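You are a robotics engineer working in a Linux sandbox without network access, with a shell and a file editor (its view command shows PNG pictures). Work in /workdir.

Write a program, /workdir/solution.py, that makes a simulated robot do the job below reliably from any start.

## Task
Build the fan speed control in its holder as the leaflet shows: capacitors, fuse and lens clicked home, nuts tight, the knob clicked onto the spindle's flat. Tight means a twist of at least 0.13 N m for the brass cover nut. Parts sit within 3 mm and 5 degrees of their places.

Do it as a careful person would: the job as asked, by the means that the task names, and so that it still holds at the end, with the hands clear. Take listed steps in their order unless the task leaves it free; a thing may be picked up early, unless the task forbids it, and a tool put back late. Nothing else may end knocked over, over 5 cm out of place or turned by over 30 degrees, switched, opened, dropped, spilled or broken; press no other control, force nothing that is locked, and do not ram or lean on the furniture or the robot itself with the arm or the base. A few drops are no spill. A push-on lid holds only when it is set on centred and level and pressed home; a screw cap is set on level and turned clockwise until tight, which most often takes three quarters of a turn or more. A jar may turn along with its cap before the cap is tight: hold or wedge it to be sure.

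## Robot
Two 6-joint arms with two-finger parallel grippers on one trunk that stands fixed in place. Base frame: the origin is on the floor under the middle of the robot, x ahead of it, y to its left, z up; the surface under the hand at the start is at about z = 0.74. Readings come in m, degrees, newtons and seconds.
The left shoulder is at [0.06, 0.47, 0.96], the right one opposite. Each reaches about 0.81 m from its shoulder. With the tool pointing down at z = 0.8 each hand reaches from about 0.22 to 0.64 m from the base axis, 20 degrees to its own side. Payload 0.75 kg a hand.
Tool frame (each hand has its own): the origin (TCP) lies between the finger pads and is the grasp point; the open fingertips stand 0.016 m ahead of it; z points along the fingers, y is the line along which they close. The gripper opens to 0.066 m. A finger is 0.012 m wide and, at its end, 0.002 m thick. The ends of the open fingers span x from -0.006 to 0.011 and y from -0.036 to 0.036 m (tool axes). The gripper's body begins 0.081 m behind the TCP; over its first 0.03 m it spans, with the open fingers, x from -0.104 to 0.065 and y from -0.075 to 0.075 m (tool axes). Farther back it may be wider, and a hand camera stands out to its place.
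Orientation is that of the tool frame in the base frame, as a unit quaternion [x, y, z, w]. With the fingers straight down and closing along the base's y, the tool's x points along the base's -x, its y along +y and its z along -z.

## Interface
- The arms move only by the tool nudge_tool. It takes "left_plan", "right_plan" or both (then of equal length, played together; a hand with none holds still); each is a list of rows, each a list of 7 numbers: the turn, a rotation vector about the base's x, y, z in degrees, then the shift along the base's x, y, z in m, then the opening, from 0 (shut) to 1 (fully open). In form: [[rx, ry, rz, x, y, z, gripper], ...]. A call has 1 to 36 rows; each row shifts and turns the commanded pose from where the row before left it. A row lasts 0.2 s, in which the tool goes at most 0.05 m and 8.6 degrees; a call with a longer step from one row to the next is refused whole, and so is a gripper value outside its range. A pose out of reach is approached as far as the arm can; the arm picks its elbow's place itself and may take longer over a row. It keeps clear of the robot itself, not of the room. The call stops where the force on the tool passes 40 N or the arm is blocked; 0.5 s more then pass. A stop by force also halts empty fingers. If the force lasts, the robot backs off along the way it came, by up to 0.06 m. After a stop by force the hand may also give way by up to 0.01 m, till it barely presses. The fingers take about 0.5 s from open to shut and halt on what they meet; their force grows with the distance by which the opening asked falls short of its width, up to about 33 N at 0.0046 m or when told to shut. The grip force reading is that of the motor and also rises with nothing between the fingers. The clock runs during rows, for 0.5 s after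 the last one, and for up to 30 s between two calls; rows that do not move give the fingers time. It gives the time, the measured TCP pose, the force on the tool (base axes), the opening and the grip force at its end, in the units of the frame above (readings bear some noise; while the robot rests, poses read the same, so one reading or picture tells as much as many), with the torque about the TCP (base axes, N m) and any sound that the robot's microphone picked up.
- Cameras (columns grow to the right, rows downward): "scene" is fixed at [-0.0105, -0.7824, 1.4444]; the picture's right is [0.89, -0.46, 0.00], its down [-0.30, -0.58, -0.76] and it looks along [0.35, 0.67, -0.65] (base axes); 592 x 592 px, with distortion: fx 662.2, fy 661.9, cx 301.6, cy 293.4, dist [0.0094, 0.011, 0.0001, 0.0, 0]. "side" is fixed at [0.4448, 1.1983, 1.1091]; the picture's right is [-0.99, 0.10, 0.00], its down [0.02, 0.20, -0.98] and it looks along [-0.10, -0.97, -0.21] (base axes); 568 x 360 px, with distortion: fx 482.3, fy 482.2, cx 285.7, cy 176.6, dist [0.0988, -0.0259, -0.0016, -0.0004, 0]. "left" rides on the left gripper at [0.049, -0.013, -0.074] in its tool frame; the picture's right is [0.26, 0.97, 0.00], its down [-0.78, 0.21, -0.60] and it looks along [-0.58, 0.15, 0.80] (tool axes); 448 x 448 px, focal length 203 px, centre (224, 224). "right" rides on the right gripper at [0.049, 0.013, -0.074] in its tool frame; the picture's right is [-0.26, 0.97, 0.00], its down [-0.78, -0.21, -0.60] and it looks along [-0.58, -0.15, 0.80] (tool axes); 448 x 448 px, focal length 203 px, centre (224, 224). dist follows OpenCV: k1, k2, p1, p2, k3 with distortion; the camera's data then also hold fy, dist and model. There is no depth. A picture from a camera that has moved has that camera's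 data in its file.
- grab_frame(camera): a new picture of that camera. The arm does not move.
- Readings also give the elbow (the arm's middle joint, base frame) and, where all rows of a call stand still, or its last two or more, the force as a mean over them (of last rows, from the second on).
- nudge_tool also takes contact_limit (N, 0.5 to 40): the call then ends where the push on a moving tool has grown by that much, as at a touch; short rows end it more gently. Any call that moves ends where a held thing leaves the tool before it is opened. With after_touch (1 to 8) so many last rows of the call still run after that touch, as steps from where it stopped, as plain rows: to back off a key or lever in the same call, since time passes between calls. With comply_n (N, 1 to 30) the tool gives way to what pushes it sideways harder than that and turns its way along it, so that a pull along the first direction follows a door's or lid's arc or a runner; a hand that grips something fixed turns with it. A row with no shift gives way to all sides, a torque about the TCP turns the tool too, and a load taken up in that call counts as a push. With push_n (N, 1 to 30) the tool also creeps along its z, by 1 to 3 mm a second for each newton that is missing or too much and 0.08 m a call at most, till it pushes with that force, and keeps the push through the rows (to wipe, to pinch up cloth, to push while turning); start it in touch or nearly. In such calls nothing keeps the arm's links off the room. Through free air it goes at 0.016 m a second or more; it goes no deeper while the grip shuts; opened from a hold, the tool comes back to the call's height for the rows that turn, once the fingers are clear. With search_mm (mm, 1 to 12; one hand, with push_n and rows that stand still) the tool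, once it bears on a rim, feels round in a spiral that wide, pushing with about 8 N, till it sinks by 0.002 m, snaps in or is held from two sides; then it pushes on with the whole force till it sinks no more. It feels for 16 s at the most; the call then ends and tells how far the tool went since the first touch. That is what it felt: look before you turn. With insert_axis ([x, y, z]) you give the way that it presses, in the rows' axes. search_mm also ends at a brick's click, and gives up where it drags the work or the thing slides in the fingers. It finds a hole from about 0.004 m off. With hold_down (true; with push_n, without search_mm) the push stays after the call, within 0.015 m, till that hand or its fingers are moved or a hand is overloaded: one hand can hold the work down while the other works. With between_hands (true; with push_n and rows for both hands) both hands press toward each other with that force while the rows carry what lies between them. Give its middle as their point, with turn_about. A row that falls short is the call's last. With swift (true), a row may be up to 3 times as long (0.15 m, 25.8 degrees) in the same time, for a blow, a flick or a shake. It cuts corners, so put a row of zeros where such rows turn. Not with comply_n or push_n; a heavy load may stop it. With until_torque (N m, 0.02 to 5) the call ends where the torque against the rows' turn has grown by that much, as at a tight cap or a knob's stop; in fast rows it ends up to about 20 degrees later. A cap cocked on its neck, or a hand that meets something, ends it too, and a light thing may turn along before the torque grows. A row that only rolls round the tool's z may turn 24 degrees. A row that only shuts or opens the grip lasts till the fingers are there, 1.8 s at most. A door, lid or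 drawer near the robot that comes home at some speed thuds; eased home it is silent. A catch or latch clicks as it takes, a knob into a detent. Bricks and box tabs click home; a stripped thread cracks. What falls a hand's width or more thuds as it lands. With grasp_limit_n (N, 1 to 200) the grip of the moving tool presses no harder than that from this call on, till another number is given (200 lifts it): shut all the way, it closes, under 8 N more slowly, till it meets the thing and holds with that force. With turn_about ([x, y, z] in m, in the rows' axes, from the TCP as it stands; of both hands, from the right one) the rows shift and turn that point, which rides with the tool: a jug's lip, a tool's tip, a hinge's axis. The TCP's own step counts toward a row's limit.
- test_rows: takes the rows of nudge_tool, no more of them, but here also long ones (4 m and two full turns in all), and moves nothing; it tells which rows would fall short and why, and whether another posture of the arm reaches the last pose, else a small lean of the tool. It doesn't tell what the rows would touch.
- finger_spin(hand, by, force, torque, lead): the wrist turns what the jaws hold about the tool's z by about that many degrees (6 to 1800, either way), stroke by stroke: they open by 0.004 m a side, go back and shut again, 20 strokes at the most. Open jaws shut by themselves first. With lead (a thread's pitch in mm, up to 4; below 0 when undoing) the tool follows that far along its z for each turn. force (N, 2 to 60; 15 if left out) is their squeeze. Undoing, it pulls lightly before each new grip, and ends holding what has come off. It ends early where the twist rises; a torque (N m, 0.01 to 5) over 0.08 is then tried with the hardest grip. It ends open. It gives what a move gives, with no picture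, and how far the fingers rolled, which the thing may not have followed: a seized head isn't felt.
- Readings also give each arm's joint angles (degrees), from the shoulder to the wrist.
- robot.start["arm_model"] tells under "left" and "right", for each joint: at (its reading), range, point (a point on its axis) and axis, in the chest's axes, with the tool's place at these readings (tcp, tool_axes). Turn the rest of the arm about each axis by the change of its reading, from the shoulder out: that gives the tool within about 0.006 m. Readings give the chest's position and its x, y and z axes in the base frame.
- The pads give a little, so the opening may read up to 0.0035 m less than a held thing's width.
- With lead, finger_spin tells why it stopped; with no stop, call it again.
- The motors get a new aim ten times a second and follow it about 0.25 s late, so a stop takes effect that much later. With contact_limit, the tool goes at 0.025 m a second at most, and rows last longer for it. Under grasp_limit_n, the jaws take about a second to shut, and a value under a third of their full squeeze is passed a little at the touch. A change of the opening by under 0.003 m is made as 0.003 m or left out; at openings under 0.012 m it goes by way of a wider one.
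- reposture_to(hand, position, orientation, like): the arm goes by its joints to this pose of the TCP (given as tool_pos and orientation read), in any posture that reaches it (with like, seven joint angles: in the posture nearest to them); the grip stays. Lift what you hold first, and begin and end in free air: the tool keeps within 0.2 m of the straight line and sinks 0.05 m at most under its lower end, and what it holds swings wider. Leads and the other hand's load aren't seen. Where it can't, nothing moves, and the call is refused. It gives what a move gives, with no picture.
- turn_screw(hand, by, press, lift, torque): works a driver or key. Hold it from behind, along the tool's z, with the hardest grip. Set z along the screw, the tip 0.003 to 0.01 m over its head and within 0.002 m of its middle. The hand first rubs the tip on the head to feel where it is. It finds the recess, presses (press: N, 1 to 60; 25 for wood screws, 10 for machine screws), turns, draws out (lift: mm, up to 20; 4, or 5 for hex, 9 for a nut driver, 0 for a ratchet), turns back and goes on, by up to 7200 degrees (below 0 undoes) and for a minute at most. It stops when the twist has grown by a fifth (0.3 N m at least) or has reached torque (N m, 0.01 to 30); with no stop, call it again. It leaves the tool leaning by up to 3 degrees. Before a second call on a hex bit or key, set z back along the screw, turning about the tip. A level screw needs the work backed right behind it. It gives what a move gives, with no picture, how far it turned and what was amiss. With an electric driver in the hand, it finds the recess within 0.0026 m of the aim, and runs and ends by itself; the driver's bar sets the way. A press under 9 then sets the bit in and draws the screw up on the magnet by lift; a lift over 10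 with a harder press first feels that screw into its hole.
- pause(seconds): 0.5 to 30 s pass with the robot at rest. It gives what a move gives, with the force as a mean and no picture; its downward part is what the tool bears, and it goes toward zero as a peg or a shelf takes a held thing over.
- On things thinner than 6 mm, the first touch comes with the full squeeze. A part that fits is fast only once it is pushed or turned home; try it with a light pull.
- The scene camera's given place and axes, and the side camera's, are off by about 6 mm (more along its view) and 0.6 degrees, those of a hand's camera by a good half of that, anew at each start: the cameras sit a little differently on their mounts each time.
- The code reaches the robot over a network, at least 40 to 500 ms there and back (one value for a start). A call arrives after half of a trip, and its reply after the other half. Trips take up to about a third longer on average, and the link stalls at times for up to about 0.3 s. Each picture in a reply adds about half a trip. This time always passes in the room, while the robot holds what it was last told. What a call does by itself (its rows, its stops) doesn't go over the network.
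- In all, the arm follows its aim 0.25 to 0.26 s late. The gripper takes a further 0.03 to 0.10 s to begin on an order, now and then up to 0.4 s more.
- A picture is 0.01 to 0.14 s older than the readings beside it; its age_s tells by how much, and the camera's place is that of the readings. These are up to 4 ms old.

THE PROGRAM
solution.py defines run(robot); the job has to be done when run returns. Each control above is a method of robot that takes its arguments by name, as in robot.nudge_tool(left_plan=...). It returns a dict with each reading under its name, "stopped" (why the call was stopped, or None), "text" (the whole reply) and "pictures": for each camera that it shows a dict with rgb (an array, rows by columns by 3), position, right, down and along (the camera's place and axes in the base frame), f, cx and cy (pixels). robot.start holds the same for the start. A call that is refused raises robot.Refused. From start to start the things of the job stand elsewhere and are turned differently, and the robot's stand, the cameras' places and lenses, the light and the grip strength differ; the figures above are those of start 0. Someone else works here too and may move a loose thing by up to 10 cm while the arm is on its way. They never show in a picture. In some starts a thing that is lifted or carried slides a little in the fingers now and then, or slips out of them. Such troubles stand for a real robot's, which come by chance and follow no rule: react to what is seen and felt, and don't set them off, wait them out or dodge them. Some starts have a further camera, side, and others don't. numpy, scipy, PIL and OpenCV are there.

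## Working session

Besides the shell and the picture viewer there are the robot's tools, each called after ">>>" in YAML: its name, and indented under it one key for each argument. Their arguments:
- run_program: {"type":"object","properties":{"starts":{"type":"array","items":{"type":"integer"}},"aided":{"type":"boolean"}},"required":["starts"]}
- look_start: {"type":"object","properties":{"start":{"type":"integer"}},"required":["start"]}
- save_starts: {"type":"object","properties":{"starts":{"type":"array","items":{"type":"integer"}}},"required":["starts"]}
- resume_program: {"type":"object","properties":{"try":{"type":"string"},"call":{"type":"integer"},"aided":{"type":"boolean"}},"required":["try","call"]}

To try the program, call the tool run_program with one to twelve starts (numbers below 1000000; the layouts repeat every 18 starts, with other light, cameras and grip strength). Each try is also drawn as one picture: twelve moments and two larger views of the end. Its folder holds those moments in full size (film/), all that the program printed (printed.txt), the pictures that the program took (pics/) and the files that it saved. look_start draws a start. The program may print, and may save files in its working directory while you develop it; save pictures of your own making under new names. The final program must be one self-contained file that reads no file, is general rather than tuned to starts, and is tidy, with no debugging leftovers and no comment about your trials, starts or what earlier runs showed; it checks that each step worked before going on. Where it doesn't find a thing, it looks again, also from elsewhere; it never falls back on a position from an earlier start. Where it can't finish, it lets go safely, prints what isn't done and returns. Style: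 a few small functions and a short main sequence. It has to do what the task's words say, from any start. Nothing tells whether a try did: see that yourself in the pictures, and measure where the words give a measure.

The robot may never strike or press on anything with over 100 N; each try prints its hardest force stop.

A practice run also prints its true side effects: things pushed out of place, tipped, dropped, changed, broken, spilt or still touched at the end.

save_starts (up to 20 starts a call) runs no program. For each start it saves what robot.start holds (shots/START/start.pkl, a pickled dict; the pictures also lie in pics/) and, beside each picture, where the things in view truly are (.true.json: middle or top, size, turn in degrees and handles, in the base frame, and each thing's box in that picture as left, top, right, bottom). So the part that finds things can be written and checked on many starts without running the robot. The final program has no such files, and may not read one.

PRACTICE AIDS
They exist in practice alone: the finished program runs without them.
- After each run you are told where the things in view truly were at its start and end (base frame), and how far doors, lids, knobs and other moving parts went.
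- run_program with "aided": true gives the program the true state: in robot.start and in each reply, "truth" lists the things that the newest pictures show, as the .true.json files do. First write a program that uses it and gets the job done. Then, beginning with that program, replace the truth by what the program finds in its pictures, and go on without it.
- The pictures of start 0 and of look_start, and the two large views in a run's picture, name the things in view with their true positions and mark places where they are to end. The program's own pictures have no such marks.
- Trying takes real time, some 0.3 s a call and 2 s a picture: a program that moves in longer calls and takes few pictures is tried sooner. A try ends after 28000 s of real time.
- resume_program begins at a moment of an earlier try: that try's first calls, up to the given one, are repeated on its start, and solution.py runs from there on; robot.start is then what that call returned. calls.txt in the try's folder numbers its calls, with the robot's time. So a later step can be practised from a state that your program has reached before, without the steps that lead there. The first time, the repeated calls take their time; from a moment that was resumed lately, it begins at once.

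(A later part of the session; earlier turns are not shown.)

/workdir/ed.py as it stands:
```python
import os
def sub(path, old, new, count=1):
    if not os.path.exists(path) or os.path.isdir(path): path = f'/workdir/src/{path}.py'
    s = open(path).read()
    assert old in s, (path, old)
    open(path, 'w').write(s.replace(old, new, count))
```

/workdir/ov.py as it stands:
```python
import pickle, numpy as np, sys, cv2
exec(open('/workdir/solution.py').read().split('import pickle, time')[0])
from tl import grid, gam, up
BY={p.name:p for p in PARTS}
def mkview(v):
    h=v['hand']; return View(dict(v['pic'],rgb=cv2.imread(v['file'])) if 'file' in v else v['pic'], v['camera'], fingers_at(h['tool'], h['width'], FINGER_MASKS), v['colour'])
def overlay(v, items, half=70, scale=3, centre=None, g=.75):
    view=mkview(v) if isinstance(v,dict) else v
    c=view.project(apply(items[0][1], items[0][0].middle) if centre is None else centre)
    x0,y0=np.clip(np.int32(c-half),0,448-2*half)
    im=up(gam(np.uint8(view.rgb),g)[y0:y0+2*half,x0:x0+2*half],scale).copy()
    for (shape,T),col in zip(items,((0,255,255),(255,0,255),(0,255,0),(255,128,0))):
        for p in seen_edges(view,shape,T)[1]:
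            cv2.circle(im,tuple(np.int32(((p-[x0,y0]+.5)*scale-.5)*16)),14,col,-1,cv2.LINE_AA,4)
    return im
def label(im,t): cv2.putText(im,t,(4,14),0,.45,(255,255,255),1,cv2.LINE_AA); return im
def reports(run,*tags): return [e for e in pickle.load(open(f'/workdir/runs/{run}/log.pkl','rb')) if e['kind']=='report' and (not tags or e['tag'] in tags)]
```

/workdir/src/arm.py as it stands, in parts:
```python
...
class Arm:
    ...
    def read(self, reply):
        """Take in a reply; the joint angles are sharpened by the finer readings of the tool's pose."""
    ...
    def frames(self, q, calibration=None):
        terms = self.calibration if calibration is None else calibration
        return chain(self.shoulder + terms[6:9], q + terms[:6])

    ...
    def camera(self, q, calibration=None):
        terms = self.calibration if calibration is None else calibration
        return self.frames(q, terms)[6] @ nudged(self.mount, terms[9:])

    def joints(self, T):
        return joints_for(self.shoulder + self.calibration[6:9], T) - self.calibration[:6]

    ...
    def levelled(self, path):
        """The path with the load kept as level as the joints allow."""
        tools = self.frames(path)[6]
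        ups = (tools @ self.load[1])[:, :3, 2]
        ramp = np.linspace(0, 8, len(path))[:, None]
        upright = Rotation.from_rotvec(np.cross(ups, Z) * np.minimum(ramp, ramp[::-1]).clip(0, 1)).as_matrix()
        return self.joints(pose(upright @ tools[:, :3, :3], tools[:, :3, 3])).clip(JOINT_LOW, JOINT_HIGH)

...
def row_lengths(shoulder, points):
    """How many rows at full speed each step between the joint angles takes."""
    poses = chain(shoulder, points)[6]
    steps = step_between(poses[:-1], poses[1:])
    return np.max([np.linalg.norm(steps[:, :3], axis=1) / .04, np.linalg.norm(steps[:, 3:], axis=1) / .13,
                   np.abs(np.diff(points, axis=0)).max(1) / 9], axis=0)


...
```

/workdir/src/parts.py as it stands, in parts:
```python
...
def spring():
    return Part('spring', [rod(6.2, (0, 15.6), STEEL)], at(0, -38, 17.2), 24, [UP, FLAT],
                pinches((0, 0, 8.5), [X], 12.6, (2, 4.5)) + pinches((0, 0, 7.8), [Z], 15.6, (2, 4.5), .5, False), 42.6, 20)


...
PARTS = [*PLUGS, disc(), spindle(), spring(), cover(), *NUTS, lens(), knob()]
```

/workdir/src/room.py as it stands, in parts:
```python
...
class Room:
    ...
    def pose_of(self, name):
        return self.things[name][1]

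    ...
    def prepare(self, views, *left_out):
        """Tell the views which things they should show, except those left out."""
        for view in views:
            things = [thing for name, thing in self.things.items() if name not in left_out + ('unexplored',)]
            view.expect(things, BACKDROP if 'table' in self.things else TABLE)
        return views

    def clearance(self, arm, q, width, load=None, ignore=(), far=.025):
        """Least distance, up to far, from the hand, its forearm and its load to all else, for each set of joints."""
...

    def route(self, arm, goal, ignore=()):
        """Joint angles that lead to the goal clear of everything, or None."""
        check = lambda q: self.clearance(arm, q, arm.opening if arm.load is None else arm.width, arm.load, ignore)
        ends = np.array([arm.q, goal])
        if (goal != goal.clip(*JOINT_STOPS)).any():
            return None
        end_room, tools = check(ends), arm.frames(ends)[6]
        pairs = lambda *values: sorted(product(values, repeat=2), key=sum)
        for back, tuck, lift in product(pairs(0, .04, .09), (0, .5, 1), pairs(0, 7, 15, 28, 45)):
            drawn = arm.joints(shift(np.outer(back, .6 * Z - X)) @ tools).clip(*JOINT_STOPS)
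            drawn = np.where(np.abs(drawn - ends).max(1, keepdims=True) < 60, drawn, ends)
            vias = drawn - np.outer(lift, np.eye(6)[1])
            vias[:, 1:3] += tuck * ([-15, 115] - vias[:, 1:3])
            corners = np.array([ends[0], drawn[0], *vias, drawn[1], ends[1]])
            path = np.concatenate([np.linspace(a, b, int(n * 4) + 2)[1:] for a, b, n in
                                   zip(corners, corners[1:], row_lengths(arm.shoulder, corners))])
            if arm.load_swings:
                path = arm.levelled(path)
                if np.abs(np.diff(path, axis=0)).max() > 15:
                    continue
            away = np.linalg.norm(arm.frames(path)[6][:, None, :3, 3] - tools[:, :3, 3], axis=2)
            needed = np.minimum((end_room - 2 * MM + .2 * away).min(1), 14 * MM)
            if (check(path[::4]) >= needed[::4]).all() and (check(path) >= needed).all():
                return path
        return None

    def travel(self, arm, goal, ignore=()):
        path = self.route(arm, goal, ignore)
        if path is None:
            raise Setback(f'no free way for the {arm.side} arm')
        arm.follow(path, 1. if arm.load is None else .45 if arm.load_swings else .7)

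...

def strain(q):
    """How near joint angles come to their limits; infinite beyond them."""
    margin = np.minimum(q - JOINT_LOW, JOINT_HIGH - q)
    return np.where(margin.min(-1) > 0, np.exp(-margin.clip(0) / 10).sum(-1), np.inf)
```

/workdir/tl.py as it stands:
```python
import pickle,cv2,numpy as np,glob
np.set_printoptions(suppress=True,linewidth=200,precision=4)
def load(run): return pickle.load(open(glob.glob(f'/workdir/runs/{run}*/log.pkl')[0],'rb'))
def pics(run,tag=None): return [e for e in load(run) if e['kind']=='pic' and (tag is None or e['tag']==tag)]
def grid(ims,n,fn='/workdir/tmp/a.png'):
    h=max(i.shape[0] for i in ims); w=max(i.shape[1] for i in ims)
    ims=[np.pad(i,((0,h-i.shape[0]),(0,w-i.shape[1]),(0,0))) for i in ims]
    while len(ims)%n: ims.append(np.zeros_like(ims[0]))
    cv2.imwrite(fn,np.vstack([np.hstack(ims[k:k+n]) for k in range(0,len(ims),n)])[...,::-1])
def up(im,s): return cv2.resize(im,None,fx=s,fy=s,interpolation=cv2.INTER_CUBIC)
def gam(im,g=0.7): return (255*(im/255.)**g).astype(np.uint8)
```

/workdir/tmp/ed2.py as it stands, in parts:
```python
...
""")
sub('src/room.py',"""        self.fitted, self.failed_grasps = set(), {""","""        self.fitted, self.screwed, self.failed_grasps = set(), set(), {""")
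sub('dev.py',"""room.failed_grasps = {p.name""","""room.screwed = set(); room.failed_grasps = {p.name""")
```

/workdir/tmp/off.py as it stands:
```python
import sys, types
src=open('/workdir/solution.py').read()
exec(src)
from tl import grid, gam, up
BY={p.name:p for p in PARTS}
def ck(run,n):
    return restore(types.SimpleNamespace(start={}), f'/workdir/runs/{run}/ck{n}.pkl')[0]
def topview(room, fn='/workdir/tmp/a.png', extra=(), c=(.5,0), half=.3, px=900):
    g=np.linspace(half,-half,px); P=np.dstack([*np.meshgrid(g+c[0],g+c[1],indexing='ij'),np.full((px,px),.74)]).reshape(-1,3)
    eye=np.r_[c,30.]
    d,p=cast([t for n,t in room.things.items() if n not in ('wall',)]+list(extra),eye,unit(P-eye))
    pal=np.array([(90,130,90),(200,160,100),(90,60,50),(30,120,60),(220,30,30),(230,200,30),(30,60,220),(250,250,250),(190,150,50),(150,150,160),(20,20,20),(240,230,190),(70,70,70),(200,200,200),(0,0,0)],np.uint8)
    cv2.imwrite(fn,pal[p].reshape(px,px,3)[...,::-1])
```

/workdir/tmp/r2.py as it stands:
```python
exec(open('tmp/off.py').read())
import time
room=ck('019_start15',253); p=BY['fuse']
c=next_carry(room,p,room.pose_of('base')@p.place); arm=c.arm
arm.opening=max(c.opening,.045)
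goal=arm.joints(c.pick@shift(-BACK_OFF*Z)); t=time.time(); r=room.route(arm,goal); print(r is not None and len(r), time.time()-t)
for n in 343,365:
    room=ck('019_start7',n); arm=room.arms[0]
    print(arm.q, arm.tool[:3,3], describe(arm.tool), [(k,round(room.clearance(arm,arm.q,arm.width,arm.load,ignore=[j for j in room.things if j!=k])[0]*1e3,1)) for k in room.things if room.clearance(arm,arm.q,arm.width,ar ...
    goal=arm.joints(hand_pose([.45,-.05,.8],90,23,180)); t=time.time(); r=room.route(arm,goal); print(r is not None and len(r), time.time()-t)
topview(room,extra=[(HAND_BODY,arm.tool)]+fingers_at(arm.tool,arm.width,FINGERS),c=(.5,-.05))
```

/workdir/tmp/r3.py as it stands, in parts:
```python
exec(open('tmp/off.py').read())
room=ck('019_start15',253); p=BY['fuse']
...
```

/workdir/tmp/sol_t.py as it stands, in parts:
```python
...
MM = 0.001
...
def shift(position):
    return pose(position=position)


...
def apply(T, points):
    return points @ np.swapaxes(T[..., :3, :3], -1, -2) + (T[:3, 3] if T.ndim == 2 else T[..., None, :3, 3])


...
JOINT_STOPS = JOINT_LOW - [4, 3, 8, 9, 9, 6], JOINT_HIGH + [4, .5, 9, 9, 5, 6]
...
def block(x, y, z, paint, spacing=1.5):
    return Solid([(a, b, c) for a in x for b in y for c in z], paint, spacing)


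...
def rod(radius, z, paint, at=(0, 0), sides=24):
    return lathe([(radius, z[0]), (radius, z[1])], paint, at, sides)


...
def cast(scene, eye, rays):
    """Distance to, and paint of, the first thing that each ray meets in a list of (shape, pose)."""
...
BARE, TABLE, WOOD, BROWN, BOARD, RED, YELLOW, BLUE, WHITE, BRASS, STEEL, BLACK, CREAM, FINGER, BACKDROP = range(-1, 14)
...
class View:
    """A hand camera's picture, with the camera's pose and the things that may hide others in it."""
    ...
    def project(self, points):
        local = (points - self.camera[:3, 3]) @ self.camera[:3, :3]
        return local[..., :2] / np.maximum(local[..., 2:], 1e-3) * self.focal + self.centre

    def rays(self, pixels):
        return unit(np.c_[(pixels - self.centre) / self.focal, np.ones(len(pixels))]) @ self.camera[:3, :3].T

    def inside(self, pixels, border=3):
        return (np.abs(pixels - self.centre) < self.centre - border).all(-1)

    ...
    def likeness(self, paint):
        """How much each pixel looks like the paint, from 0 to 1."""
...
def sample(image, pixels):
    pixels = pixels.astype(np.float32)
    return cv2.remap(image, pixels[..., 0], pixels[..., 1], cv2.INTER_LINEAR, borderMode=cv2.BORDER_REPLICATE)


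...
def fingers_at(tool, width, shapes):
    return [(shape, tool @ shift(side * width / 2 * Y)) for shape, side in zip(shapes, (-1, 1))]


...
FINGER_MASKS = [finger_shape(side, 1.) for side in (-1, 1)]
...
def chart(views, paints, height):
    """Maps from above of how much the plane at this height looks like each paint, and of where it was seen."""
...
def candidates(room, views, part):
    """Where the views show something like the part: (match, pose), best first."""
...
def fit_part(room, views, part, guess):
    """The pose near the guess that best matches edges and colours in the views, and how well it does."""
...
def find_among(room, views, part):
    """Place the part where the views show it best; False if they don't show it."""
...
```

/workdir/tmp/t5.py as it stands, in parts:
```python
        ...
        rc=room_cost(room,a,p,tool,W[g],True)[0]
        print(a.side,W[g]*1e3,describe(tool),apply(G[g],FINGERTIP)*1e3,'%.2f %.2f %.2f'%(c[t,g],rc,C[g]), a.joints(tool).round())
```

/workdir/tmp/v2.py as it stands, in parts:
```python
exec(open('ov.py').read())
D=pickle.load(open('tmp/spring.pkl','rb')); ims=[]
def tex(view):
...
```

```bash
cd /workdir; cat > tmp/p4.py <<'E'
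s=open('src/room.py').read()
a=s.index("    def route(self"); b=s.index("    def travel(self")
s=s[:a]+'''    def route(self, arm, goal):
        """Joint angles that lead to the goal clear of everything, or None. Less room will do near its ends."""
        check = lambda q: self.clearance(arm, q, arm.opening if arm.load is None else arm.width, arm.load)
        ends = np.array([arm.q, goal])
        if (goal != goal.clip(*JOINT_STOPS)).any():
            return None
        end_room, end_points = check(ends), arm.frames(ends)[6][:, :3, 3]
        for ample in 14 * MM, 6 * MM:
            for path in detours(arm, ends):
                away = np.linalg.norm(arm.frames(path)[6][:, None, :3, 3] - end_points, axis=2)
                needed = np.minimum((end_room - 2 * MM + .2 * away).min(1), ample)
                if (check(path[::4]) >= needed[::4]).all() and (check(path) >= needed).all():
                    return path
        return None

'''+s[b:]
s=s.replace('''    def travel(self, arm, goal, ignore=()):
        path = self.route(arm, goal, ignore)''','''    def travel(self, arm, goal):
        path = self.route(arm, goal)''')
s=s.replace('''def strain(q):''','''def detours(arm, ends):
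    """Paths between two sets of joint angles, ever more lifted, tucked in and drawn back at their ends."""
    pairs = lambda *values: sorted(product(values, repeat=2), key=sum)
    for back, tuck, lift in product(pairs(0, .06), (0, .5, 1), pairs(0, 7, 15, 28, 45)):
        drawn = arm.joints(shift(np.outer(back, .6 * Z - X)) @ arm.frames(ends)[6]).clip(*JOINT_STOPS)
        drawn = np.where(np.abs(drawn - ends).max(1, keepdims=True) < 60, drawn, ends)
        vias = drawn - np.outer(lift, np.eye(6)[1])
        vias[:, 1:3] += tuck * ([-15, 115] - vias[:, 1:3])
        corners = np.array([ends[0], drawn[0], *vias, drawn[1], ends[1]])
        path = np.concatenate([np.linspace(a, b, int(n * 4) + 2)[1:] for a, b, n in
                               zip(corners, corners[1:], row_lengths(arm.shoulder, corners))])
        path = arm.levelled(path) if arm.load_swings else path
        if np.abs(np.diff(path, axis=0)).max() < 15:
            yield path


def strain(q):''')
open('src/room.py','w').write(s)
E
grep -n "travel(.*ignore\|route(.*ignore" src/*.py; ./py tmp/p4.py; ./mk dev.py; ./py tmp/r2.py; ./py tmp/v2.py
```

```text
src/room.py:65:    def route(self, arm, goal, ignore=()):
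src/room.py:91:    def travel(self, arm, goal, ignore=()):
src/room.py:92:        path = self.route(arm, goal, ignore)
2102 solution.py
48 2.6586811542510986
[  39.5891   26.6662  110.3773  -24.2831   29.1263 -125.3006] [ 0.4329 -0.2138  0.7946] h5 t21 top [('spindle', np.float64(15.7))]
114 6.51094651222229
[ 44.2236  29.042  108.6072 -42.9189  36.0942  91.3993] [ 0.4377 -0.2133  0.795 ] h-14 t28 low [('near nut', np.float64(19.8)), ('spindle', np.float64(11.6))]
66 4.184467077255249
```

View /workdir/tmp/a.png

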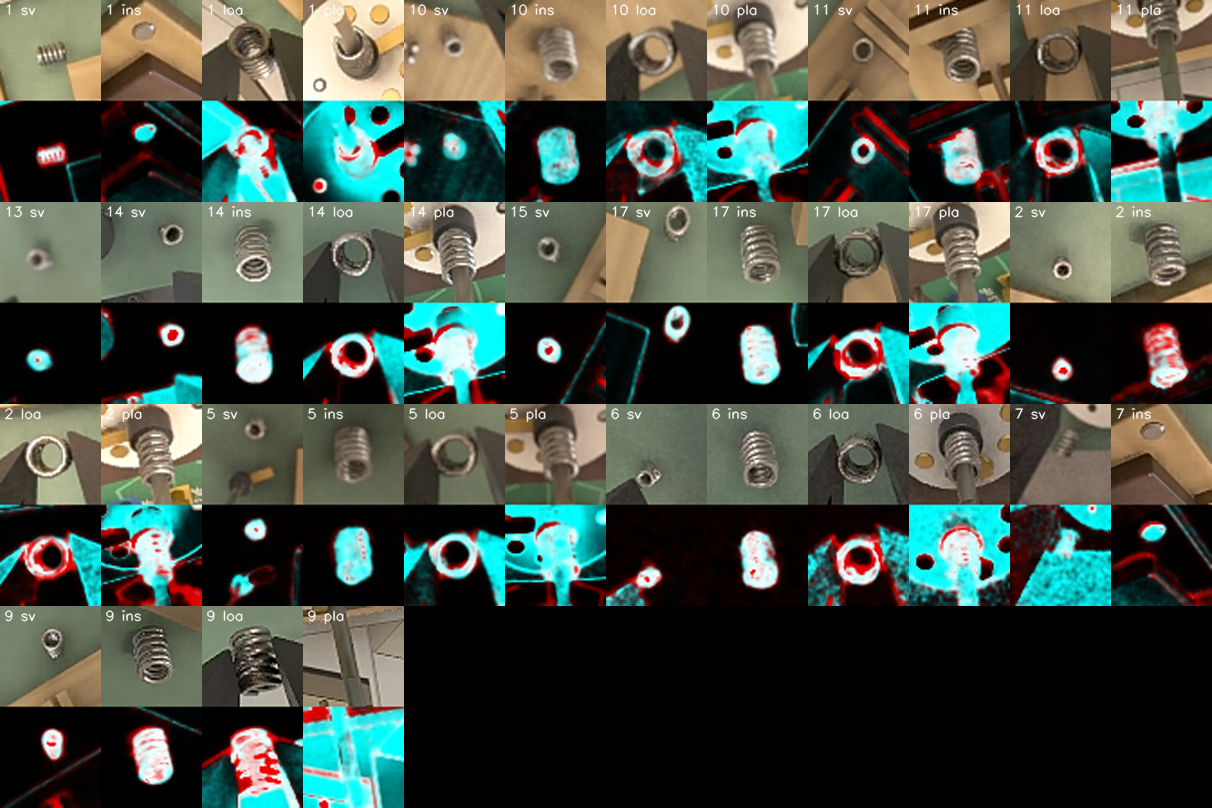

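```bash
cd /workdir; cat > tmp/h1.py <<'E'
exec(open('ov.py').read())
ims=[]
for run in ('019_start14','019_start6'):
    R=reports(run,'sight'); acc=0; W=0
    g=np.mgrid[-80:80:.25,-110:110:.25].transpose(1,2,0)*MM
    for e in R[:18]:
        v=mkview(e); P=apply(e['T'],np.dstack([g,np.full(g.shape[:2],-.007)]).reshape(-1,3)); px=v.project(P).reshape(g.shape)
        free=(cast(v.fingers,v.camera[:3,3],v.rays(px[::4,::4].reshape(-1,2)))[1]<0).reshape(px[::4,::4].shape[:2]); w=v.inside(px)*cv2.resize(np.float32(free),g.shape[1::-1])
        acc=acc+sample(v.rgb,px)*w[...,None]; W=W+w
    im=np.uint8(acc/np.maximum(W,1e-3)[...,None]); 
    for sx in (-1,1):
        for sy in (-1,1): cv2.circle(im,(int((sy*91.5+110)*4),int((sx*61.5+80)*4)),12,(255,0,0),1)
    ims.append(im)
grid(ims,2)
E
./py tmp/h1.py
```

```text
(no output)
```

View /workdir/tmp/a.png

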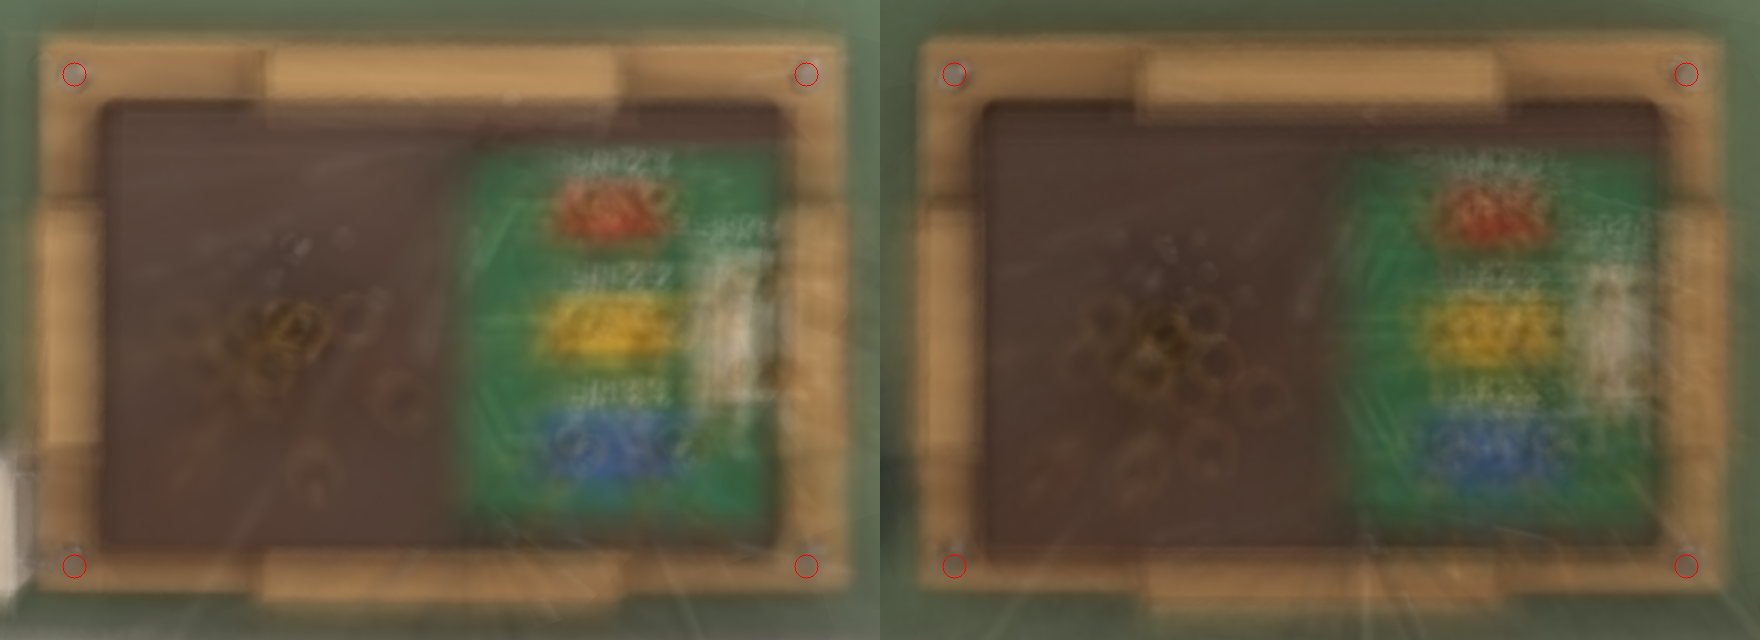

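```bash
cd /workdir; cat > tmp/p5.py <<'E'
from ed import sub
sub('models', '''                   block((-29.7, 29.7), (85.5 * side, 97.8 * side), (-7, -2.2), WOOD, 2.5)]
''', '''                   block((-29.7, 29.7), (85.5 * side, 97.8 * side), (-7, -2.2), WOOD, 2.5)]
        solids += [rod(3.5, (-7.1, -6.8), STEEL, (61.5 * side, y), 12) for y in (-91.5, 91.5)]
''')
sub('vision', "FINGER, BACKDROP = range(-1, 14)", "FINGER, BACKDROP, COIL = range(-1, 15)")
sub('vision', "(WHITE, STEEL, CREAM, BLACK, BARE)", "(WHITE, STEEL, COIL, CREAM, BLACK, BARE)")
sub('vision', '''        if paint not in self.maps:
''', '''        if paint == COIL and paint not in self.maps:
            self.maps[paint] = np.uint8(255 * np.maximum(self.likeness(STEEL), fine_pattern(self.rgb)))
        if paint not in self.maps:
''')
sub('vision', '''def sample(image, pixels):''', '''def fine_pattern(rgb):
    """How much light and dark alternate within a few pixels, from 0 to 1."""
    light, disc = np.log(rgb.mean(2) + 20), cv2.getStructuringElement(cv2.MORPH_ELLIPSE, (5, 5))
    swing = cv2.morphologyEx(light, cv2.MORPH_CLOSE, disc) - cv2.morphologyEx(light, cv2.MORPH_OPEN, disc)
    swing = cv2.GaussianBlur(cv2.morphologyEx(swing, cv2.MORPH_CLOSE, disc), (0, 0), .7)
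    return swing ** 2 / (swing ** 2 + .25 ** 2)


def sample(image, pixels):''')
sub('parts', "[rod(6.2, (0, 15.6), STEEL)]", "[rod(6.2, (0, 15.6), COIL)]")
E
./py tmp/p5.py; ./mk dev.py; cat > tmp/v3.py <<'E'
exec(open('tmp/off.py').read())
import glob
def mkview(v):
    h=v['hand']; return View(dict(v['pic'],rgb=cv2.imread(v['file'])) if 'file' in v else v['pic'], v['camera'], fingers_at(h['tool'], h['width'], FINGER_MASKS), v['colour'])
o=open('ov.py').read(); exec(o[o.index('def overlay'):])
report=lambda *a,**k:None
View.__init__=_View_init
D=pickle.load(open('tmp/spring.pkl','rb')); p=BY['spring']; ims=[]
def tr(views):
    for v in views:
        T=v['truth']; T=T['things'] if isinstance(T,dict) else T or []
        for t in T:
            if 'spring' in t['name']: return t
def room_of(e):
    n=sorted(int(f.split('ck')[-1][:-4]) for f in glob.glob(f"runs/{e['run']}/ck*.pkl"))
    if not n: return
    for k in n:
        try: room=ck(e['run'],k); break
        except Exception: pass
    else: return
    shapes=dict({n:s for n,(s,T) in room.things.items()},**{q.name:q.shape for q in PARTS})
    room.things={n:(shapes[n],T) for n,T in e['things'].items() if n in shapes}; return room
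mode=sys.argv[1]; only=sys.argv[2:]
for e in D:
    if e['tag']!=mode or not e['views'] or (only and not any(e['run'].endswith('t'+s) for s in only)): continue
    room=room_of(e); t=tr(e['views'])
    if room is None: continue
    views=[mkview(v) for v in e['views']]
    if mode=='survey':
        room.things.pop('spring',None)
        c=candidates(room,views,p); ok=find_among(room,views,p); T=room.pose_of('spring') if ok else None
        print(e['run'],t and (t['centre'],t['tilt']),[(round(float(m),2),apply(U,p.shape.middle)[:2].round(3).tolist()) for m,U in c],'->',ok and ((apply(T,p.shape.middle)-t['centre'])*1e3).round(0) , ok and round(abs(T[2,2]),2),flush=True)
    if mode=='inspect':
        if not t or np.linalg.norm(apply(e['T'],p.shape.middle)-t['centre'])>.015: 
            T,share,match=fit_part(room,views,p,e['T']); print(e['run'],int(e['t']),'FALSE %.2f %.2f'%(share,match),e['words'][3:]); continue
        T,share,match=fit_part(room,views,p,room.pose_of('spring'))
        print(e['run'],int(e['t']),t['tilt'],'tilt %.0f'%np.degrees(np.arccos(min(1,abs(T[2,2])))),'%.2f %.2f'%(share,match),((apply(T,p.shape.middle)-t['centre'])*1e3).round(1),'old tilt %.0f %.2f %.2f'%(np.degrees(np.arccos(min(1,abs(e['T'][2,2])))),*e['words'][3:5]),flush=True)
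        ims+=[label(overlay(v,[(p.shape,T)],half=25,scale=3),e['run'][2:]) for v in views]
if ims: grid(ims[:96],12)
E
(./py tmp/v3.py survey > tmp/o1.txt 2>&1 & ./py tmp/v3.py inspect > tmp/o2.txt 2>&1; wait); cat tmp/o1.txt tmp/o2.txt | cut -c1-230
```

```text
2113 solution.py
017_start0 ([0.466, -0.449, 0.748], 0) [(0.55, [0.3, -0.433]), (0.55, [0.471, -0.451]), (0.42, [0.456, -0.267]), (0.33, [0.424, -0.112])] -> [ 5. -2. -0.] 1.0
017_start1 ([0.624, -0.107, 0.746], 90) [(0.56, [0.623, -0.106]), (0.44, [0.443, 0.069]), (0.4, [0.557, 0.081]), (0.27, [0.563, -0.01])] -> [-0.  1. -0.] 0.0
017_start12 ([0.505, -0.274, 0.76], 0) [(0.64, [0.514, -0.276]), (0.48, [0.475, -0.526]), (0.28, [0.438, -0.152]), (0.23, [0.574, -0.108])] -> [10. -1. -1.] 1.0
017_start13 ([0.65, -0.426, 0.748], 0) [(0.54, [0.655, -0.419]), (0.18, [0.564, -0.05]), (0.11, [0.557, 0.037]), (0.07, [0.573, 0.058])] -> [ 4.  6. -0.] 1.0
017_start16 ([0.501, -0.336, 0.76], 0) [(0.46, [0.508, -0.338]), (0.31, [0.509, -0.461]), (0.29, [0.616, -0.401]), (0.23, [0.518, -0.06])] -> [ 5. -3. -2.] 1.0
017_start3 ([0.325, -0.123, 0.748], 0) [(0.46, [0.32, -0.122]), (0.33, [0.41, -0.109]), (0.32, [0.267, -0.449]), (0.07, [0.404, -0.012])] -> [-5.  1. -0.] 1.0
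017_start4 ([0.454, -0.239, 0.76], 0) [(0.59, [0.477, 0.195]), (0.55, [0.457, -0.24]), (0.52, [0.462, 0.079]), (0.29, [0.466, -0.009])] -> [ 2. -2. -1.] 1.0
017_start8 ([0.324, -0.394, 0.746], 90) [(0.49, [0.321, -0.398]), (0.35, [0.457, -0.026]), (0.3, [0.463, -0.115]), (0.19, [0.447, -0.005])] -> [-4. -4.  0.] 0.0
019_start1 ([0.624, -0.107, 0.746], 90) [(0.54, [0.623, -0.107]), (0.43, [0.642, -0.214]), (0.42, [0.557, 0.082]), (0.27, [0.562, -0.007])] -> [-0.  1. -0.] 0.0
019_start10 ([0.488, -0.468, 0.76], 0) [(0.53, [0.492, -0.473]), (0.5, [0.406, -0.018]), (0.28, [0.522, -0.114]), (0.26, [0.364, 0.054])] -> [ 4. -4. -0.] 1.0
019_start11 ([0.535, -0.355, 0.76], 0) [(0.55, [0.534, -0.357]), (0.44, [0.369, -0.133]), (0.35, [0.35, -0.211]), (0.23, [0.351, -0.206])] -> [-1. -1. -1.] 1.0
019_start13 ([0.65, -0.426, 0.748], 0) [(0.54, [0.655, -0.419]), (0.19, [0.564, -0.05]), (0.13, [0.546, 0.058]), (0.1, [0.558, 0.039])] -> [ 5.  7. -0.] 1.0
019_start14 ([0.374, -0.154, 0.748], 0) [(0.52, [0.383, -0.165]), (0.43, [0.397, -0.447]), (0.31, [0.631, -0.404]), (0.27, [0.525, -0.124])] -> [  9. -11.  -0.] 1.0
019_start15 ([0.536, -0.33, 0.748], 0) [(0.53, [0.327, 0.004]), (0.52, [0.54, -0.33]), (0.31, [0.468, -0.058]), (0.27, [0.463, 0.029])] -> [ 5. -0. -0.] 1.0
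019_start17 ([0.453, -0.461, 0.748], 0) [(0.52, [0.448, -0.475]), (0.39, [0.636, -0.391]), (0.31, [0.476, -0.102]), (0.23, [0.567, -0.124])] -> [ -5. -15.  -0.] 1.0
019_start2 ([0.503, -0.377, 0.748], 0) [(0.33, [0.506, -0.002]), (0.32, [0.5, -0.37]), (0.28, [0.441, -0.384]), (0.14, [0.488, 0.111])] -> [-4.  7. -0.] 1.0
019_start5 ([0.543, -0.466, 0.748], 0) [(0.39, [0.541, -0.484]), (0.24, [0.473, -0.127]), (0.1, [0.408, -0.518]), (0.04, [0.486, -0.015])] -> [ -2. -18.  -1.] 1.0
019_start6 ([0.572, -0.459, 0.748], 0) [(0.47, [0.579, -0.446]), (0.44, [0.416, -0.38]), (0.34, [0.423, -0.493]), (0.34, [0.464, -0.099])] -> [ 6. 14. -0.] 1.0
019_start7 ([0.396, 0.122, 0.746], 90) [(0.57, [0.585, -0.39]), (0.54, [0.424, -0.257]), (0.44, [0.56, -0.206]), (0.28, [0.57, -0.014])] -> [  28. -380.    4.] 0.55
019_start9 ([0.632, -0.245, 0.748], 0) [(0.65, [0.444, 0.014]), (0.5, [0.639, -0.249]), (0.38, [0.497, -0.352]), (0.29, [0.556, 0.148])] -> [ 8. -4. -1.] 1.0
017_start0 1348 0 tilt 0 0.59 0.61 [ 5.9 -3.2 -1.3] old tilt 0 0.60 0.48
017_start0 1454 0 tilt 3 0.69 -0.08 [ 7.1 -2.8  0.9] old tilt 3 0.67 -0.10
017_start0 1488 FALSE 0.43 -0.11 (np.float64(0.2803392550508329), np.float64(-0.04235896273879501))
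017_start12 1662 0 tilt 0 0.57 0.66 [ 9.6 -1.9 -0.8] old tilt 0 0.57 0.63
017_start16 1110 0 tilt 0 0.67 0.53 [ 5.3 -3.1 -2.8] old tilt 0 0.64 0.45
017_start3 1391 0 tilt 0 0.47 0.51 [-5.2  1.5 -0.7] old tilt 0 0.45 0.44
017_start3 1499 0 tilt 2 0.64 -0.08 [-4.7  2.3  1.2] old tilt 3 0.65 -0.08
017_start4 1177 0 tilt 0 0.54 0.46 [ 3.2 -1.9 -0.9] old tilt 0 0.60 0.43
017_start8 1309 90 tilt 90 0.44 0.46 [-4.1 -4.2 -0.3] old tilt 90 0.43 0.34
019_start1 1461 FALSE 0.33 -0.09 (np.float64(0.30646123979081036), np.float64(0.01622608556953863))
019_start1 1509 90 tilt 90 0.55 0.51 [-0.8  0.9 -1. ] old tilt 90 0.49 0.23
019_start1 1568 90 tilt 0 0.46 0.45 [0.3 2.1 1. ] old tilt 0 0.41 0.25
019_start1 1600 90 tilt 90 0.53 0.58 [ 0.2  0.9 -0.9] old tilt 0 0.42 0.25
019_start1 1645 90 tilt 90 0.51 0.59 [ 0.3  1.3 -0.7] old tilt 0 0.45 0.21
019_start1 1688 90 tilt 90 0.49 0.54 [ 0.4  1.2 -0.8] old tilt 0 0.40 0.16
019_start1 1718 90 tilt 90 0.51 0.52 [ 0.4  1.1 -0.7] old tilt 0 0.42 0.16
019_start1 1799 90 tilt 90 0.54 0.56 [ 0.3  1.1 -0.6] old tilt 90 0.47 0.27
019_start10 961 0 tilt 0 0.58 0.49 [ 4.  -5.5 -1.7] old tilt 0 0.59 0.48
019_start11 1267 0 tilt 0 0.60 0.48 [ 0.  -1.7 -1.5] old tilt 0 0.61 0.41
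019_start14 1453 FALSE 0.51 0.52 (np.float64(0.49720176285991086), np.float64(0.450696187641558))
019_start17 1521 FALSE 0.59 0.50 (np.float64(0.5701471577959686), np.float64(0.42433779341724315))
019_start2 1504 0 tilt 0 0.60 0.55 [-2.5  7.2  0.3] old tilt 0 0.55 0.35
019_start5 1194 FALSE 0.44 0.57 (np.float64(0.4174650506344002), np.float64(0.5603816451237869))
019_start5 1231 FALSE 0.40 0.58 (np.float64(0.3937827318646256), np.float64(0.5623243959942339))
019_start6 1230 FALSE 0.52 0.58 (np.float64(0.50085140855562), np.float64(0.4821202881651206))
019_start7 1718 FALSE 0.25 -0.04 (np.float64(0.3076070348911635), np.float64(-0.08881678390346431))
019_start7 1866 FALSE 0.25 -0.02 (np.float64(0.2326501593885631), np.float64(-0.028669842694348496))
019_start9 1133 0 tilt 0 0.57 0.65 [ 7.2 -3.6 -1.7] old tilt 0 0.52 0.53
019_start9 1199 90 tilt 90 0.52 0.64 [ 6.2 -3.8 -0.9] old tilt 0 0.48 0.29
019_start9 1394 0 tilt 0 0.60 0.16 [ 8.9 -3.   0.1] old tilt 0 0.63 0.15
019_start9 1571 0 tilt 0 0.59 0.19 [ 9.  -3.8 -0.5] old tilt 0 0.59 0.19
```

```bash
cd /workdir; cat > tmp/v4.py <<'E'
s=open('tmp/v3.py').read(); exec(s[:s.index('mode=sys.argv')])
for e in D:
    if e['tag']=='survey' and e['run'] in ('019_start7','019_start9'):
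        room=room_of(e); views=[mkview(v) for v in e['views']]; room.things.pop('spring',None); room.prepare(views,'spring')
        c=chart(views,[COIL,STEEL,TABLE],.749)
        im=np.uint8(np.dstack([c[...,0],c[...,1],.3*c[...,2]+.3*(room.inland>0)])*255)[40:220,40:400]
        t=tr(e['views'])['centre']; im=up(im,4).copy(); cv2.circle(im,(int(((t[1]+.75)/.003-40+.5)*4),int(((t[0]-.12)/.003-40+.5)*4)),22,(255,255,255),1); ims.append(im)
grid(ims,1)
E
./py tmp/v4.py
```

```text
(no output)
```

View /workdir/tmp/a.png

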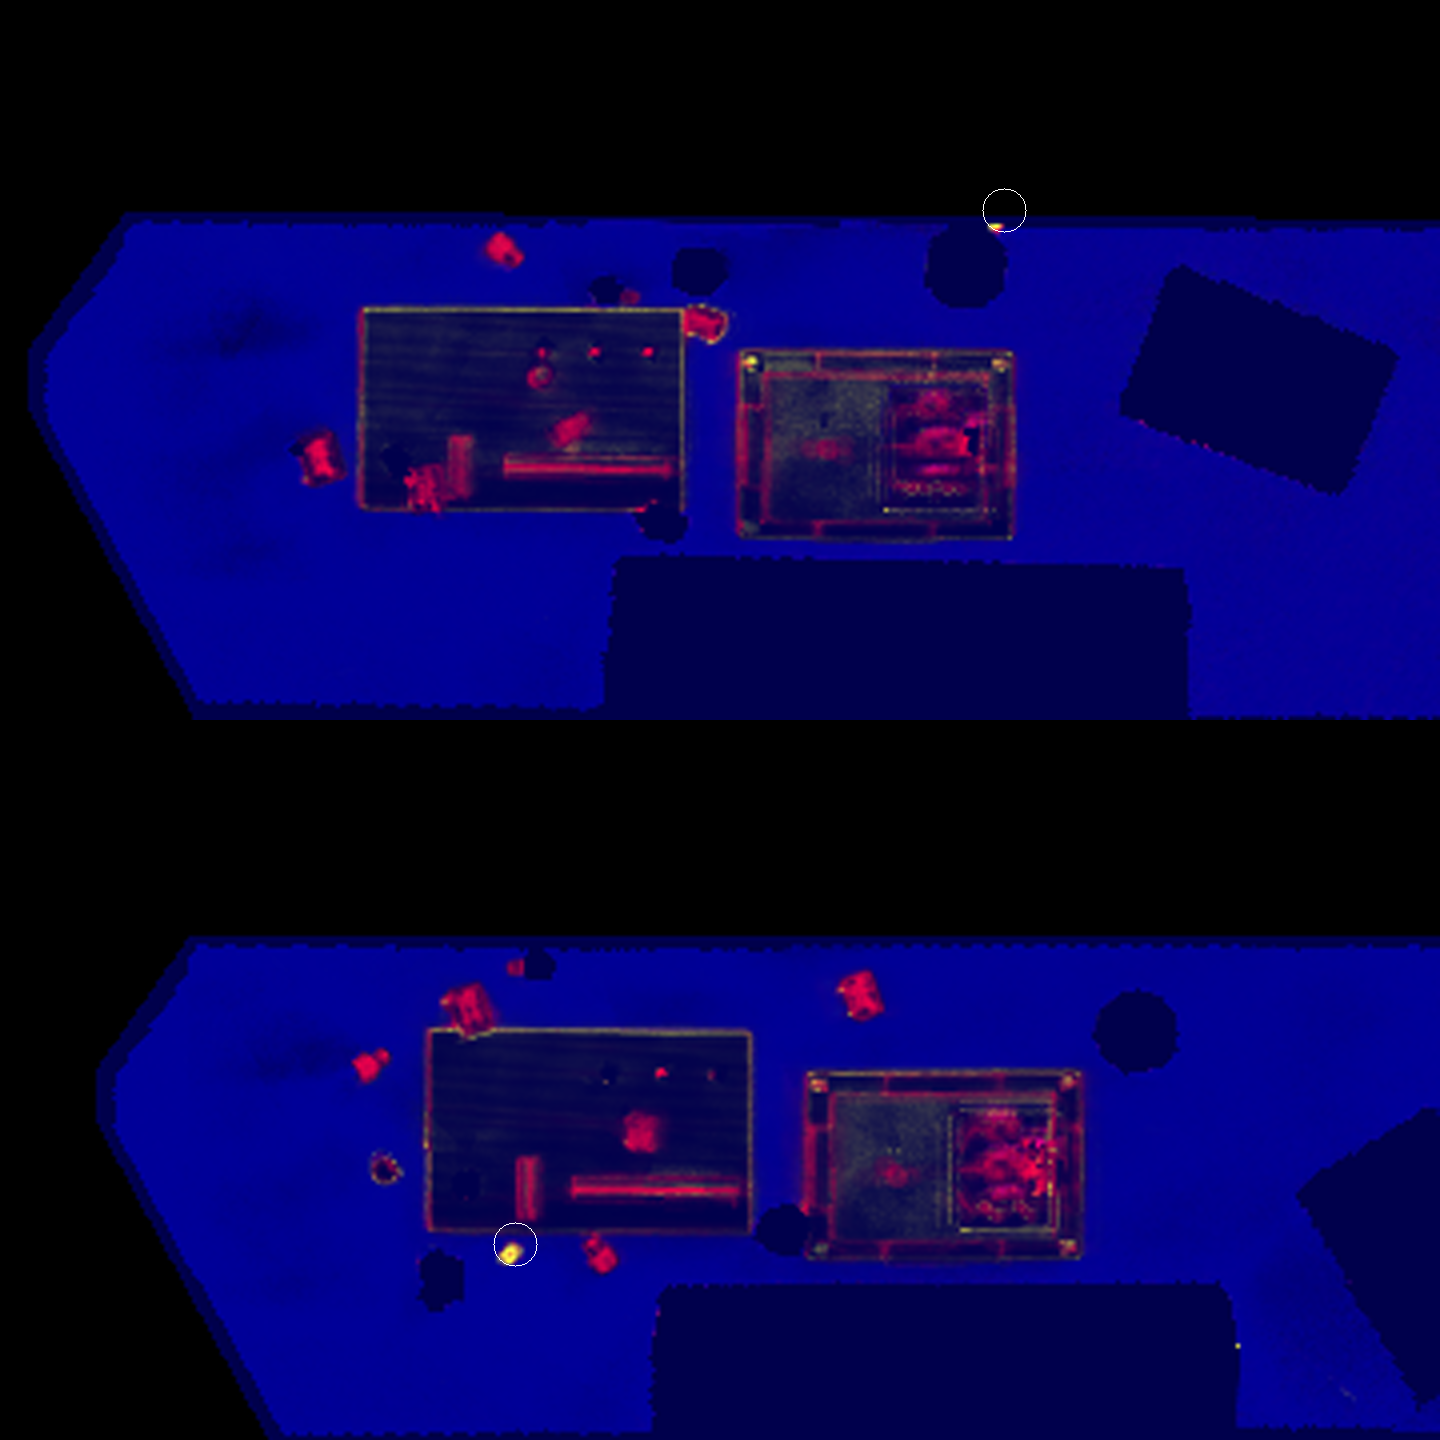

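```bash
cd /workdir; cat > tmp/p6.py <<'E'
from ed import sub
sub('vision', '''        if paint == COIL and paint not in self.maps:
            self.maps[paint] = np.uint8(255 * np.maximum(self.likeness(STEEL), fine_pattern(self.rgb)))
''', '')
sub('vision', '''            self.maps[paint] = np.uint8(255 * np.exp(-.5 * (off + ((light - light.clip(darkest, lightest)) / .15) ** 2)) + .5)
''', '''            like = np.exp(-.5 * (off + ((light - light.clip(darkest, lightest)) / .15) ** 2))
            if paint == COIL:
                like = np.maximum(like * fine_pattern(self.rgb), self.likeness(STEEL))
            self.maps[paint] = np.uint8(255 * like + .5)
''')
sub('vision', "BACKDROP: ((0, -.03), -2, 2.5, .045, -.3, 1.)}", "BACKDROP: ((0, -.03), -2, 2.5, .045, -.3, 1.),\n          COIL: ((.03, .05), -1, 2, .22, -3., 1.)}")
sub('find', "unusual = min(abs(T[2, 2] - part.rests[0][2, 2]), 1.5)", "unusual = min(abs(T[2, 2] - part.rests[0][2, 2]), 1.5) * (part.paint != COIL)")
E
./py tmp/p6.py; ./mk dev.py; (./py tmp/v3.py survey > tmp/o1.txt 2>&1 & ./py tmp/v3.py inspect > tmp/o2.txt 2>&1; wait); cat tmp/o1.txt tmp/o2.txt | cut -c1-200; python - <<'E'
import json,glob
for f in sorted(glob.glob('/workdir/shots/*/pics/000_scene.true.json')):
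    k=int(f.split('/')[3])
    if k%18==7: print(k,[t for t in json.load(open(f))['things'] if 'spring' in t['name'] or 'disc' in t['name']])
E
```

```text
2115 solution.py
017_start0 ([0.466, -0.449, 0.748], 0) [(0.52, [0.471, -0.451]), (0.1, [0.399, -0.172]), (0.01, [0.403, 0.002]), (-0.2, [0.364, 0.022])] -> [ 5. -2. -1.] 1.0
017_start1 ([0.624, -0.107, 0.746], 90) [(0.47, [0.623, -0.106]), (-0.06, [0.577, -0.179]), (-0.07, [0.515, 0.113]), (-0.12, [0.607, 0.114])] -> [-0.  1. -0.] 0.0
017_start12 ([0.505, -0.274, 0.76], 0) [(0.63, [0.515, -0.275]), (0.01, [0.464, -0.404]), (-0.03, [0.576, 0.005]), (-0.16, [0.531, 0.01])] -> [10. -1. -1.] 1.0
017_start13 ([0.65, -0.426, 0.748], 0) [(0.53, [0.655, -0.419]), (-0.06, [0.572, 0.058]), (-0.11, [0.501, 0.082]), (-0.14, [0.523, -0.367])] -> [ 4.  6. -0.] 1.0
017_start16 ([0.501, -0.336, 0.76], 0) [(0.42, [0.506, -0.339]), (0.05, [0.521, -0.123]), (0.04, [0.526, -0.125]), (-0.13, [0.462, -0.026])] -> [ 4. -3. -2.] 1.0
017_start3 ([0.325, -0.123, 0.748], 0) [(0.44, [0.32, -0.123]), (-0.01, [0.408, -0.112]), (-0.12, [0.36, -0.144]), (-0.18, [0.349, 0.03])] -> [-5.  1. -0.] 1.0
017_start4 ([0.454, -0.239, 0.76], 0) [(0.54, [0.457, -0.24]), (-0.13, [0.41, -0.078]), (-0.14, [0.511, 0.108]), (-0.2, [0.517, 0.048])] -> [ 3. -2. -1.] 1.0
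017_start8 ([0.324, -0.394, 0.746], 90) [(0.49, [0.32, -0.398]), (-0.02, [0.417, 0.007]), (-0.09, [0.505, 0.007]), (-0.13, [0.399, -0.172])] -> [-4. -4.  0.] 0.0
019_start1 ([0.624, -0.107, 0.746], 90) [(0.45, [0.623, -0.106]), (0.01, [0.506, -0.043]), (-0.04, [0.515, 0.113]), (-0.09, [0.577, 0.114])] -> [-0.  1. -1.] 0.0
019_start10 ([0.488, -0.468, 0.76], 0) [(0.52, [0.492, -0.473]), (-0.18, [0.57, 0.009]), (-0.2, [0.466, -0.151]), (-0.29, [0.573, -0.156])] -> [ 4. -4. -0.] 1.0
019_start11 ([0.535, -0.355, 0.76], 0) [(0.52, [0.534, -0.357]), (0.03, [0.463, -0.097]), (0.02, [0.469, 0.061]), (-0.08, [0.441, 0.107])] -> [-1. -1. -0.] 1.0
019_start13 ([0.65, -0.426, 0.748], 0) [(0.54, [0.655, -0.419]), (-0.04, [0.561, 0.064]), (-0.07, [0.516, -0.359]), (-0.17, [0.502, -0.232])] -> [ 5.  7. -1.] 1.0
019_start14 ([0.374, -0.154, 0.748], 0) [(0.51, [0.383, -0.166]), (0.13, [0.487, -0.044]), (-0.12, [0.477, -0.164]), (-0.25, [0.466, 0.017])] -> [  9. -11.  -0.] 1.0
019_start15 ([0.536, -0.33, 0.748], 0) [(0.52, [0.54, -0.33]), (-0.03, [0.423, 0.06]), (-0.17, [0.517, 0.012]), (-0.24, [0.535, -0.075])] -> [ 5. -0. -0.] 1.0
019_start17 ([0.453, -0.461, 0.748], 0) [(0.51, [0.448, -0.476]), (-0.14, [0.61, -0.004]), (-0.23, [0.511, 0.01]), (-0.26, [0.604, -0.173])] -> [ -5. -15.  -1.] 1.0
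019_start2 ([0.503, -0.377, 0.748], 0) [(0.3, [0.5, -0.37]), (0.06, [0.449, -0.04]), (-0.0, [0.478, 0.124]), (-0.29, [0.571, -0.054])] -> [-3.  7.  0.] 1.0
019_start5 ([0.543, -0.466, 0.748], 0) [(0.39, [0.541, -0.484]), (-0.1, [0.42, -0.15]), (-0.1, [0.516, -0.004]), (-0.25, [0.416, 0.015])] -> [ -2. -18.  -1.] 1.0
019_start6 ([0.572, -0.459, 0.748], 0) [(0.46, [0.579, -0.446]), (-0.02, [0.463, -0.098]), (-0.09, [0.496, -0.2]), (-0.12, [0.414, -0.135])] -> [ 6. 14.  0.] 1.0
019_start7 ([0.396, 0.122, 0.746], 90) [(0.17, [0.384, 0.095]), (-0.06, [0.52, -0.055]), (-0.07, [0.517, -0.035]), (-0.21, [0.508, 0.124])] -> False False
019_start9 ([0.632, -0.245, 0.748], 0) [(0.47, [0.639, -0.249]), (0.11, [0.532, 0.121]), (0.04, [0.556, 0.149]), (-0.16, [0.51, -0.024])] -> [ 8. -4. -1.] 1.0
017_start0 1348 0 tilt 0 0.60 0.58 [ 5.9 -3.2 -1.3] old tilt 0 0.60 0.48
017_start0 1454 0 tilt 3 0.69 -0.09 [ 7.  -2.7  1. ] old tilt 3 0.67 -0.10
017_start0 1488 FALSE 0.42 -0.12 (np.float64(0.2803392550508329), np.float64(-0.04235896273879501))
017_start12 1662 0 tilt 0 0.54 0.66 [ 9.6 -1.7 -0.9] old tilt 0 0.57 0.63
017_start16 1110 0 tilt 0 0.66 0.51 [ 5.3 -3.2 -2.8] old tilt 0 0.64 0.45
017_start3 1391 0 tilt 0 0.45 0.50 [-5.1  1.5 -0.8] old tilt 0 0.45 0.44
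017_start3 1499 0 tilt 3 0.64 -0.07 [-4.7  2.3  1.2] old tilt 3 0.65 -0.08
017_start4 1177 0 tilt 0 0.61 0.46 [ 3.1 -1.9 -1.2] old tilt 0 0.60 0.43
017_start8 1309 90 tilt 90 0.47 0.43 [-3.7 -4.2 -0.1] old tilt 90 0.43 0.34
019_start1 1461 FALSE 0.32 -0.09 (np.float64(0.30646123979081036), np.float64(0.01622608556953863))
019_start1 1509 90 tilt 90 0.54 0.44 [-0.8  0.9 -1. ] old tilt 90 0.49 0.23
019_start1 1568 90 tilt 90 0.48 0.50 [ 0.9  1.7 -0.9] old tilt 0 0.41 0.25
019_start1 1600 90 tilt 90 0.52 0.50 [ 0.3  0.9 -0.8] old tilt 0 0.42 0.25
019_start1 1645 90 tilt 90 0.50 0.50 [ 0.4  1.3 -0.6] old tilt 0 0.45 0.21
019_start1 1688 90 tilt 90 0.50 0.47 [ 0.4  1.3 -1.4] old tilt 0 0.40 0.16
019_start1 1718 90 tilt 90 0.49 0.44 [ 0.5  1.1 -0.7] old tilt 0 0.42 0.16
019_start1 1799 90 tilt 90 0.53 0.49 [ 0.3  1.2 -0.6] old tilt 90 0.47 0.27
019_start10 961 0 tilt 0 0.60 0.50 [ 4.  -5.5 -1.6] old tilt 0 0.59 0.48
019_start11 1267 0 tilt 0 0.62 0.46 [-0.2 -1.8 -1.3] old tilt 0 0.61 0.41
019_start14 1453 FALSE 0.53 0.51 (np.float64(0.49720176285991086), np.float64(0.450696187641558))
019_start17 1521 FALSE 0.59 0.47 (np.float64(0.5701471577959686), np.float64(0.42433779341724315))
019_start2 1504 0 tilt 0 0.59 0.51 [-2.5  7.2  0.4] old tilt 0 0.55 0.35
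019_start5 1194 FALSE 0.44 0.57 (np.float64(0.4174650506344002), np.float64(0.5603816451237869))
019_start5 1231 FALSE 0.40 0.58 (np.float64(0.3937827318646256), np.float64(0.5623243959942339))
019_start6 1230 FALSE 0.52 0.57 (np.float64(0.50085140855562), np.float64(0.4821202881651206))
019_start7 1718 FALSE 0.35 -0.05 (np.float64(0.3076070348911635), np.float64(-0.08881678390346431))
019_start7 1866 FALSE 0.20 -0.04 (np.float64(0.2326501593885631), np.float64(-0.028669842694348496))
019_start9 1133 0 tilt 0 0.58 0.63 [ 7.1 -3.6 -1.8] old tilt 0 0.52 0.53
019_start9 1199 90 tilt 90 0.54 0.59 [ 6.4 -3.7 -1.4] old tilt 0 0.48 0.29
019_start9 1394 0 tilt 0 0.63 0.17 [ 8.9 -3.1 -0.1] old tilt 0 0.63 0.15
019_start9 1571 0 tilt 0 0.59 0.20 [ 9.  -3.7 -0.3] old tilt 0 0.59 0.19
7 [{'name': 'white contact disc', 'centre': [0.432, 0.097, 0.744], 'size': [0.056, 0.053, 0.009], 'yaw': -117.0, 'tilt': 0, 'foot_top_z': [0.74, 0.749], 'box': [329, 358, 366, 390]}, {'name': 'pressure spring', 'centre': [0.396, 0.122, 0.746], 'size': [0.013, 0.013, 0.016], 'yaw': -119.0, 'tilt': 90, 'foot_top_z': [0.738, 0.754], 'box': [356, 386, 368, 399]}]
```

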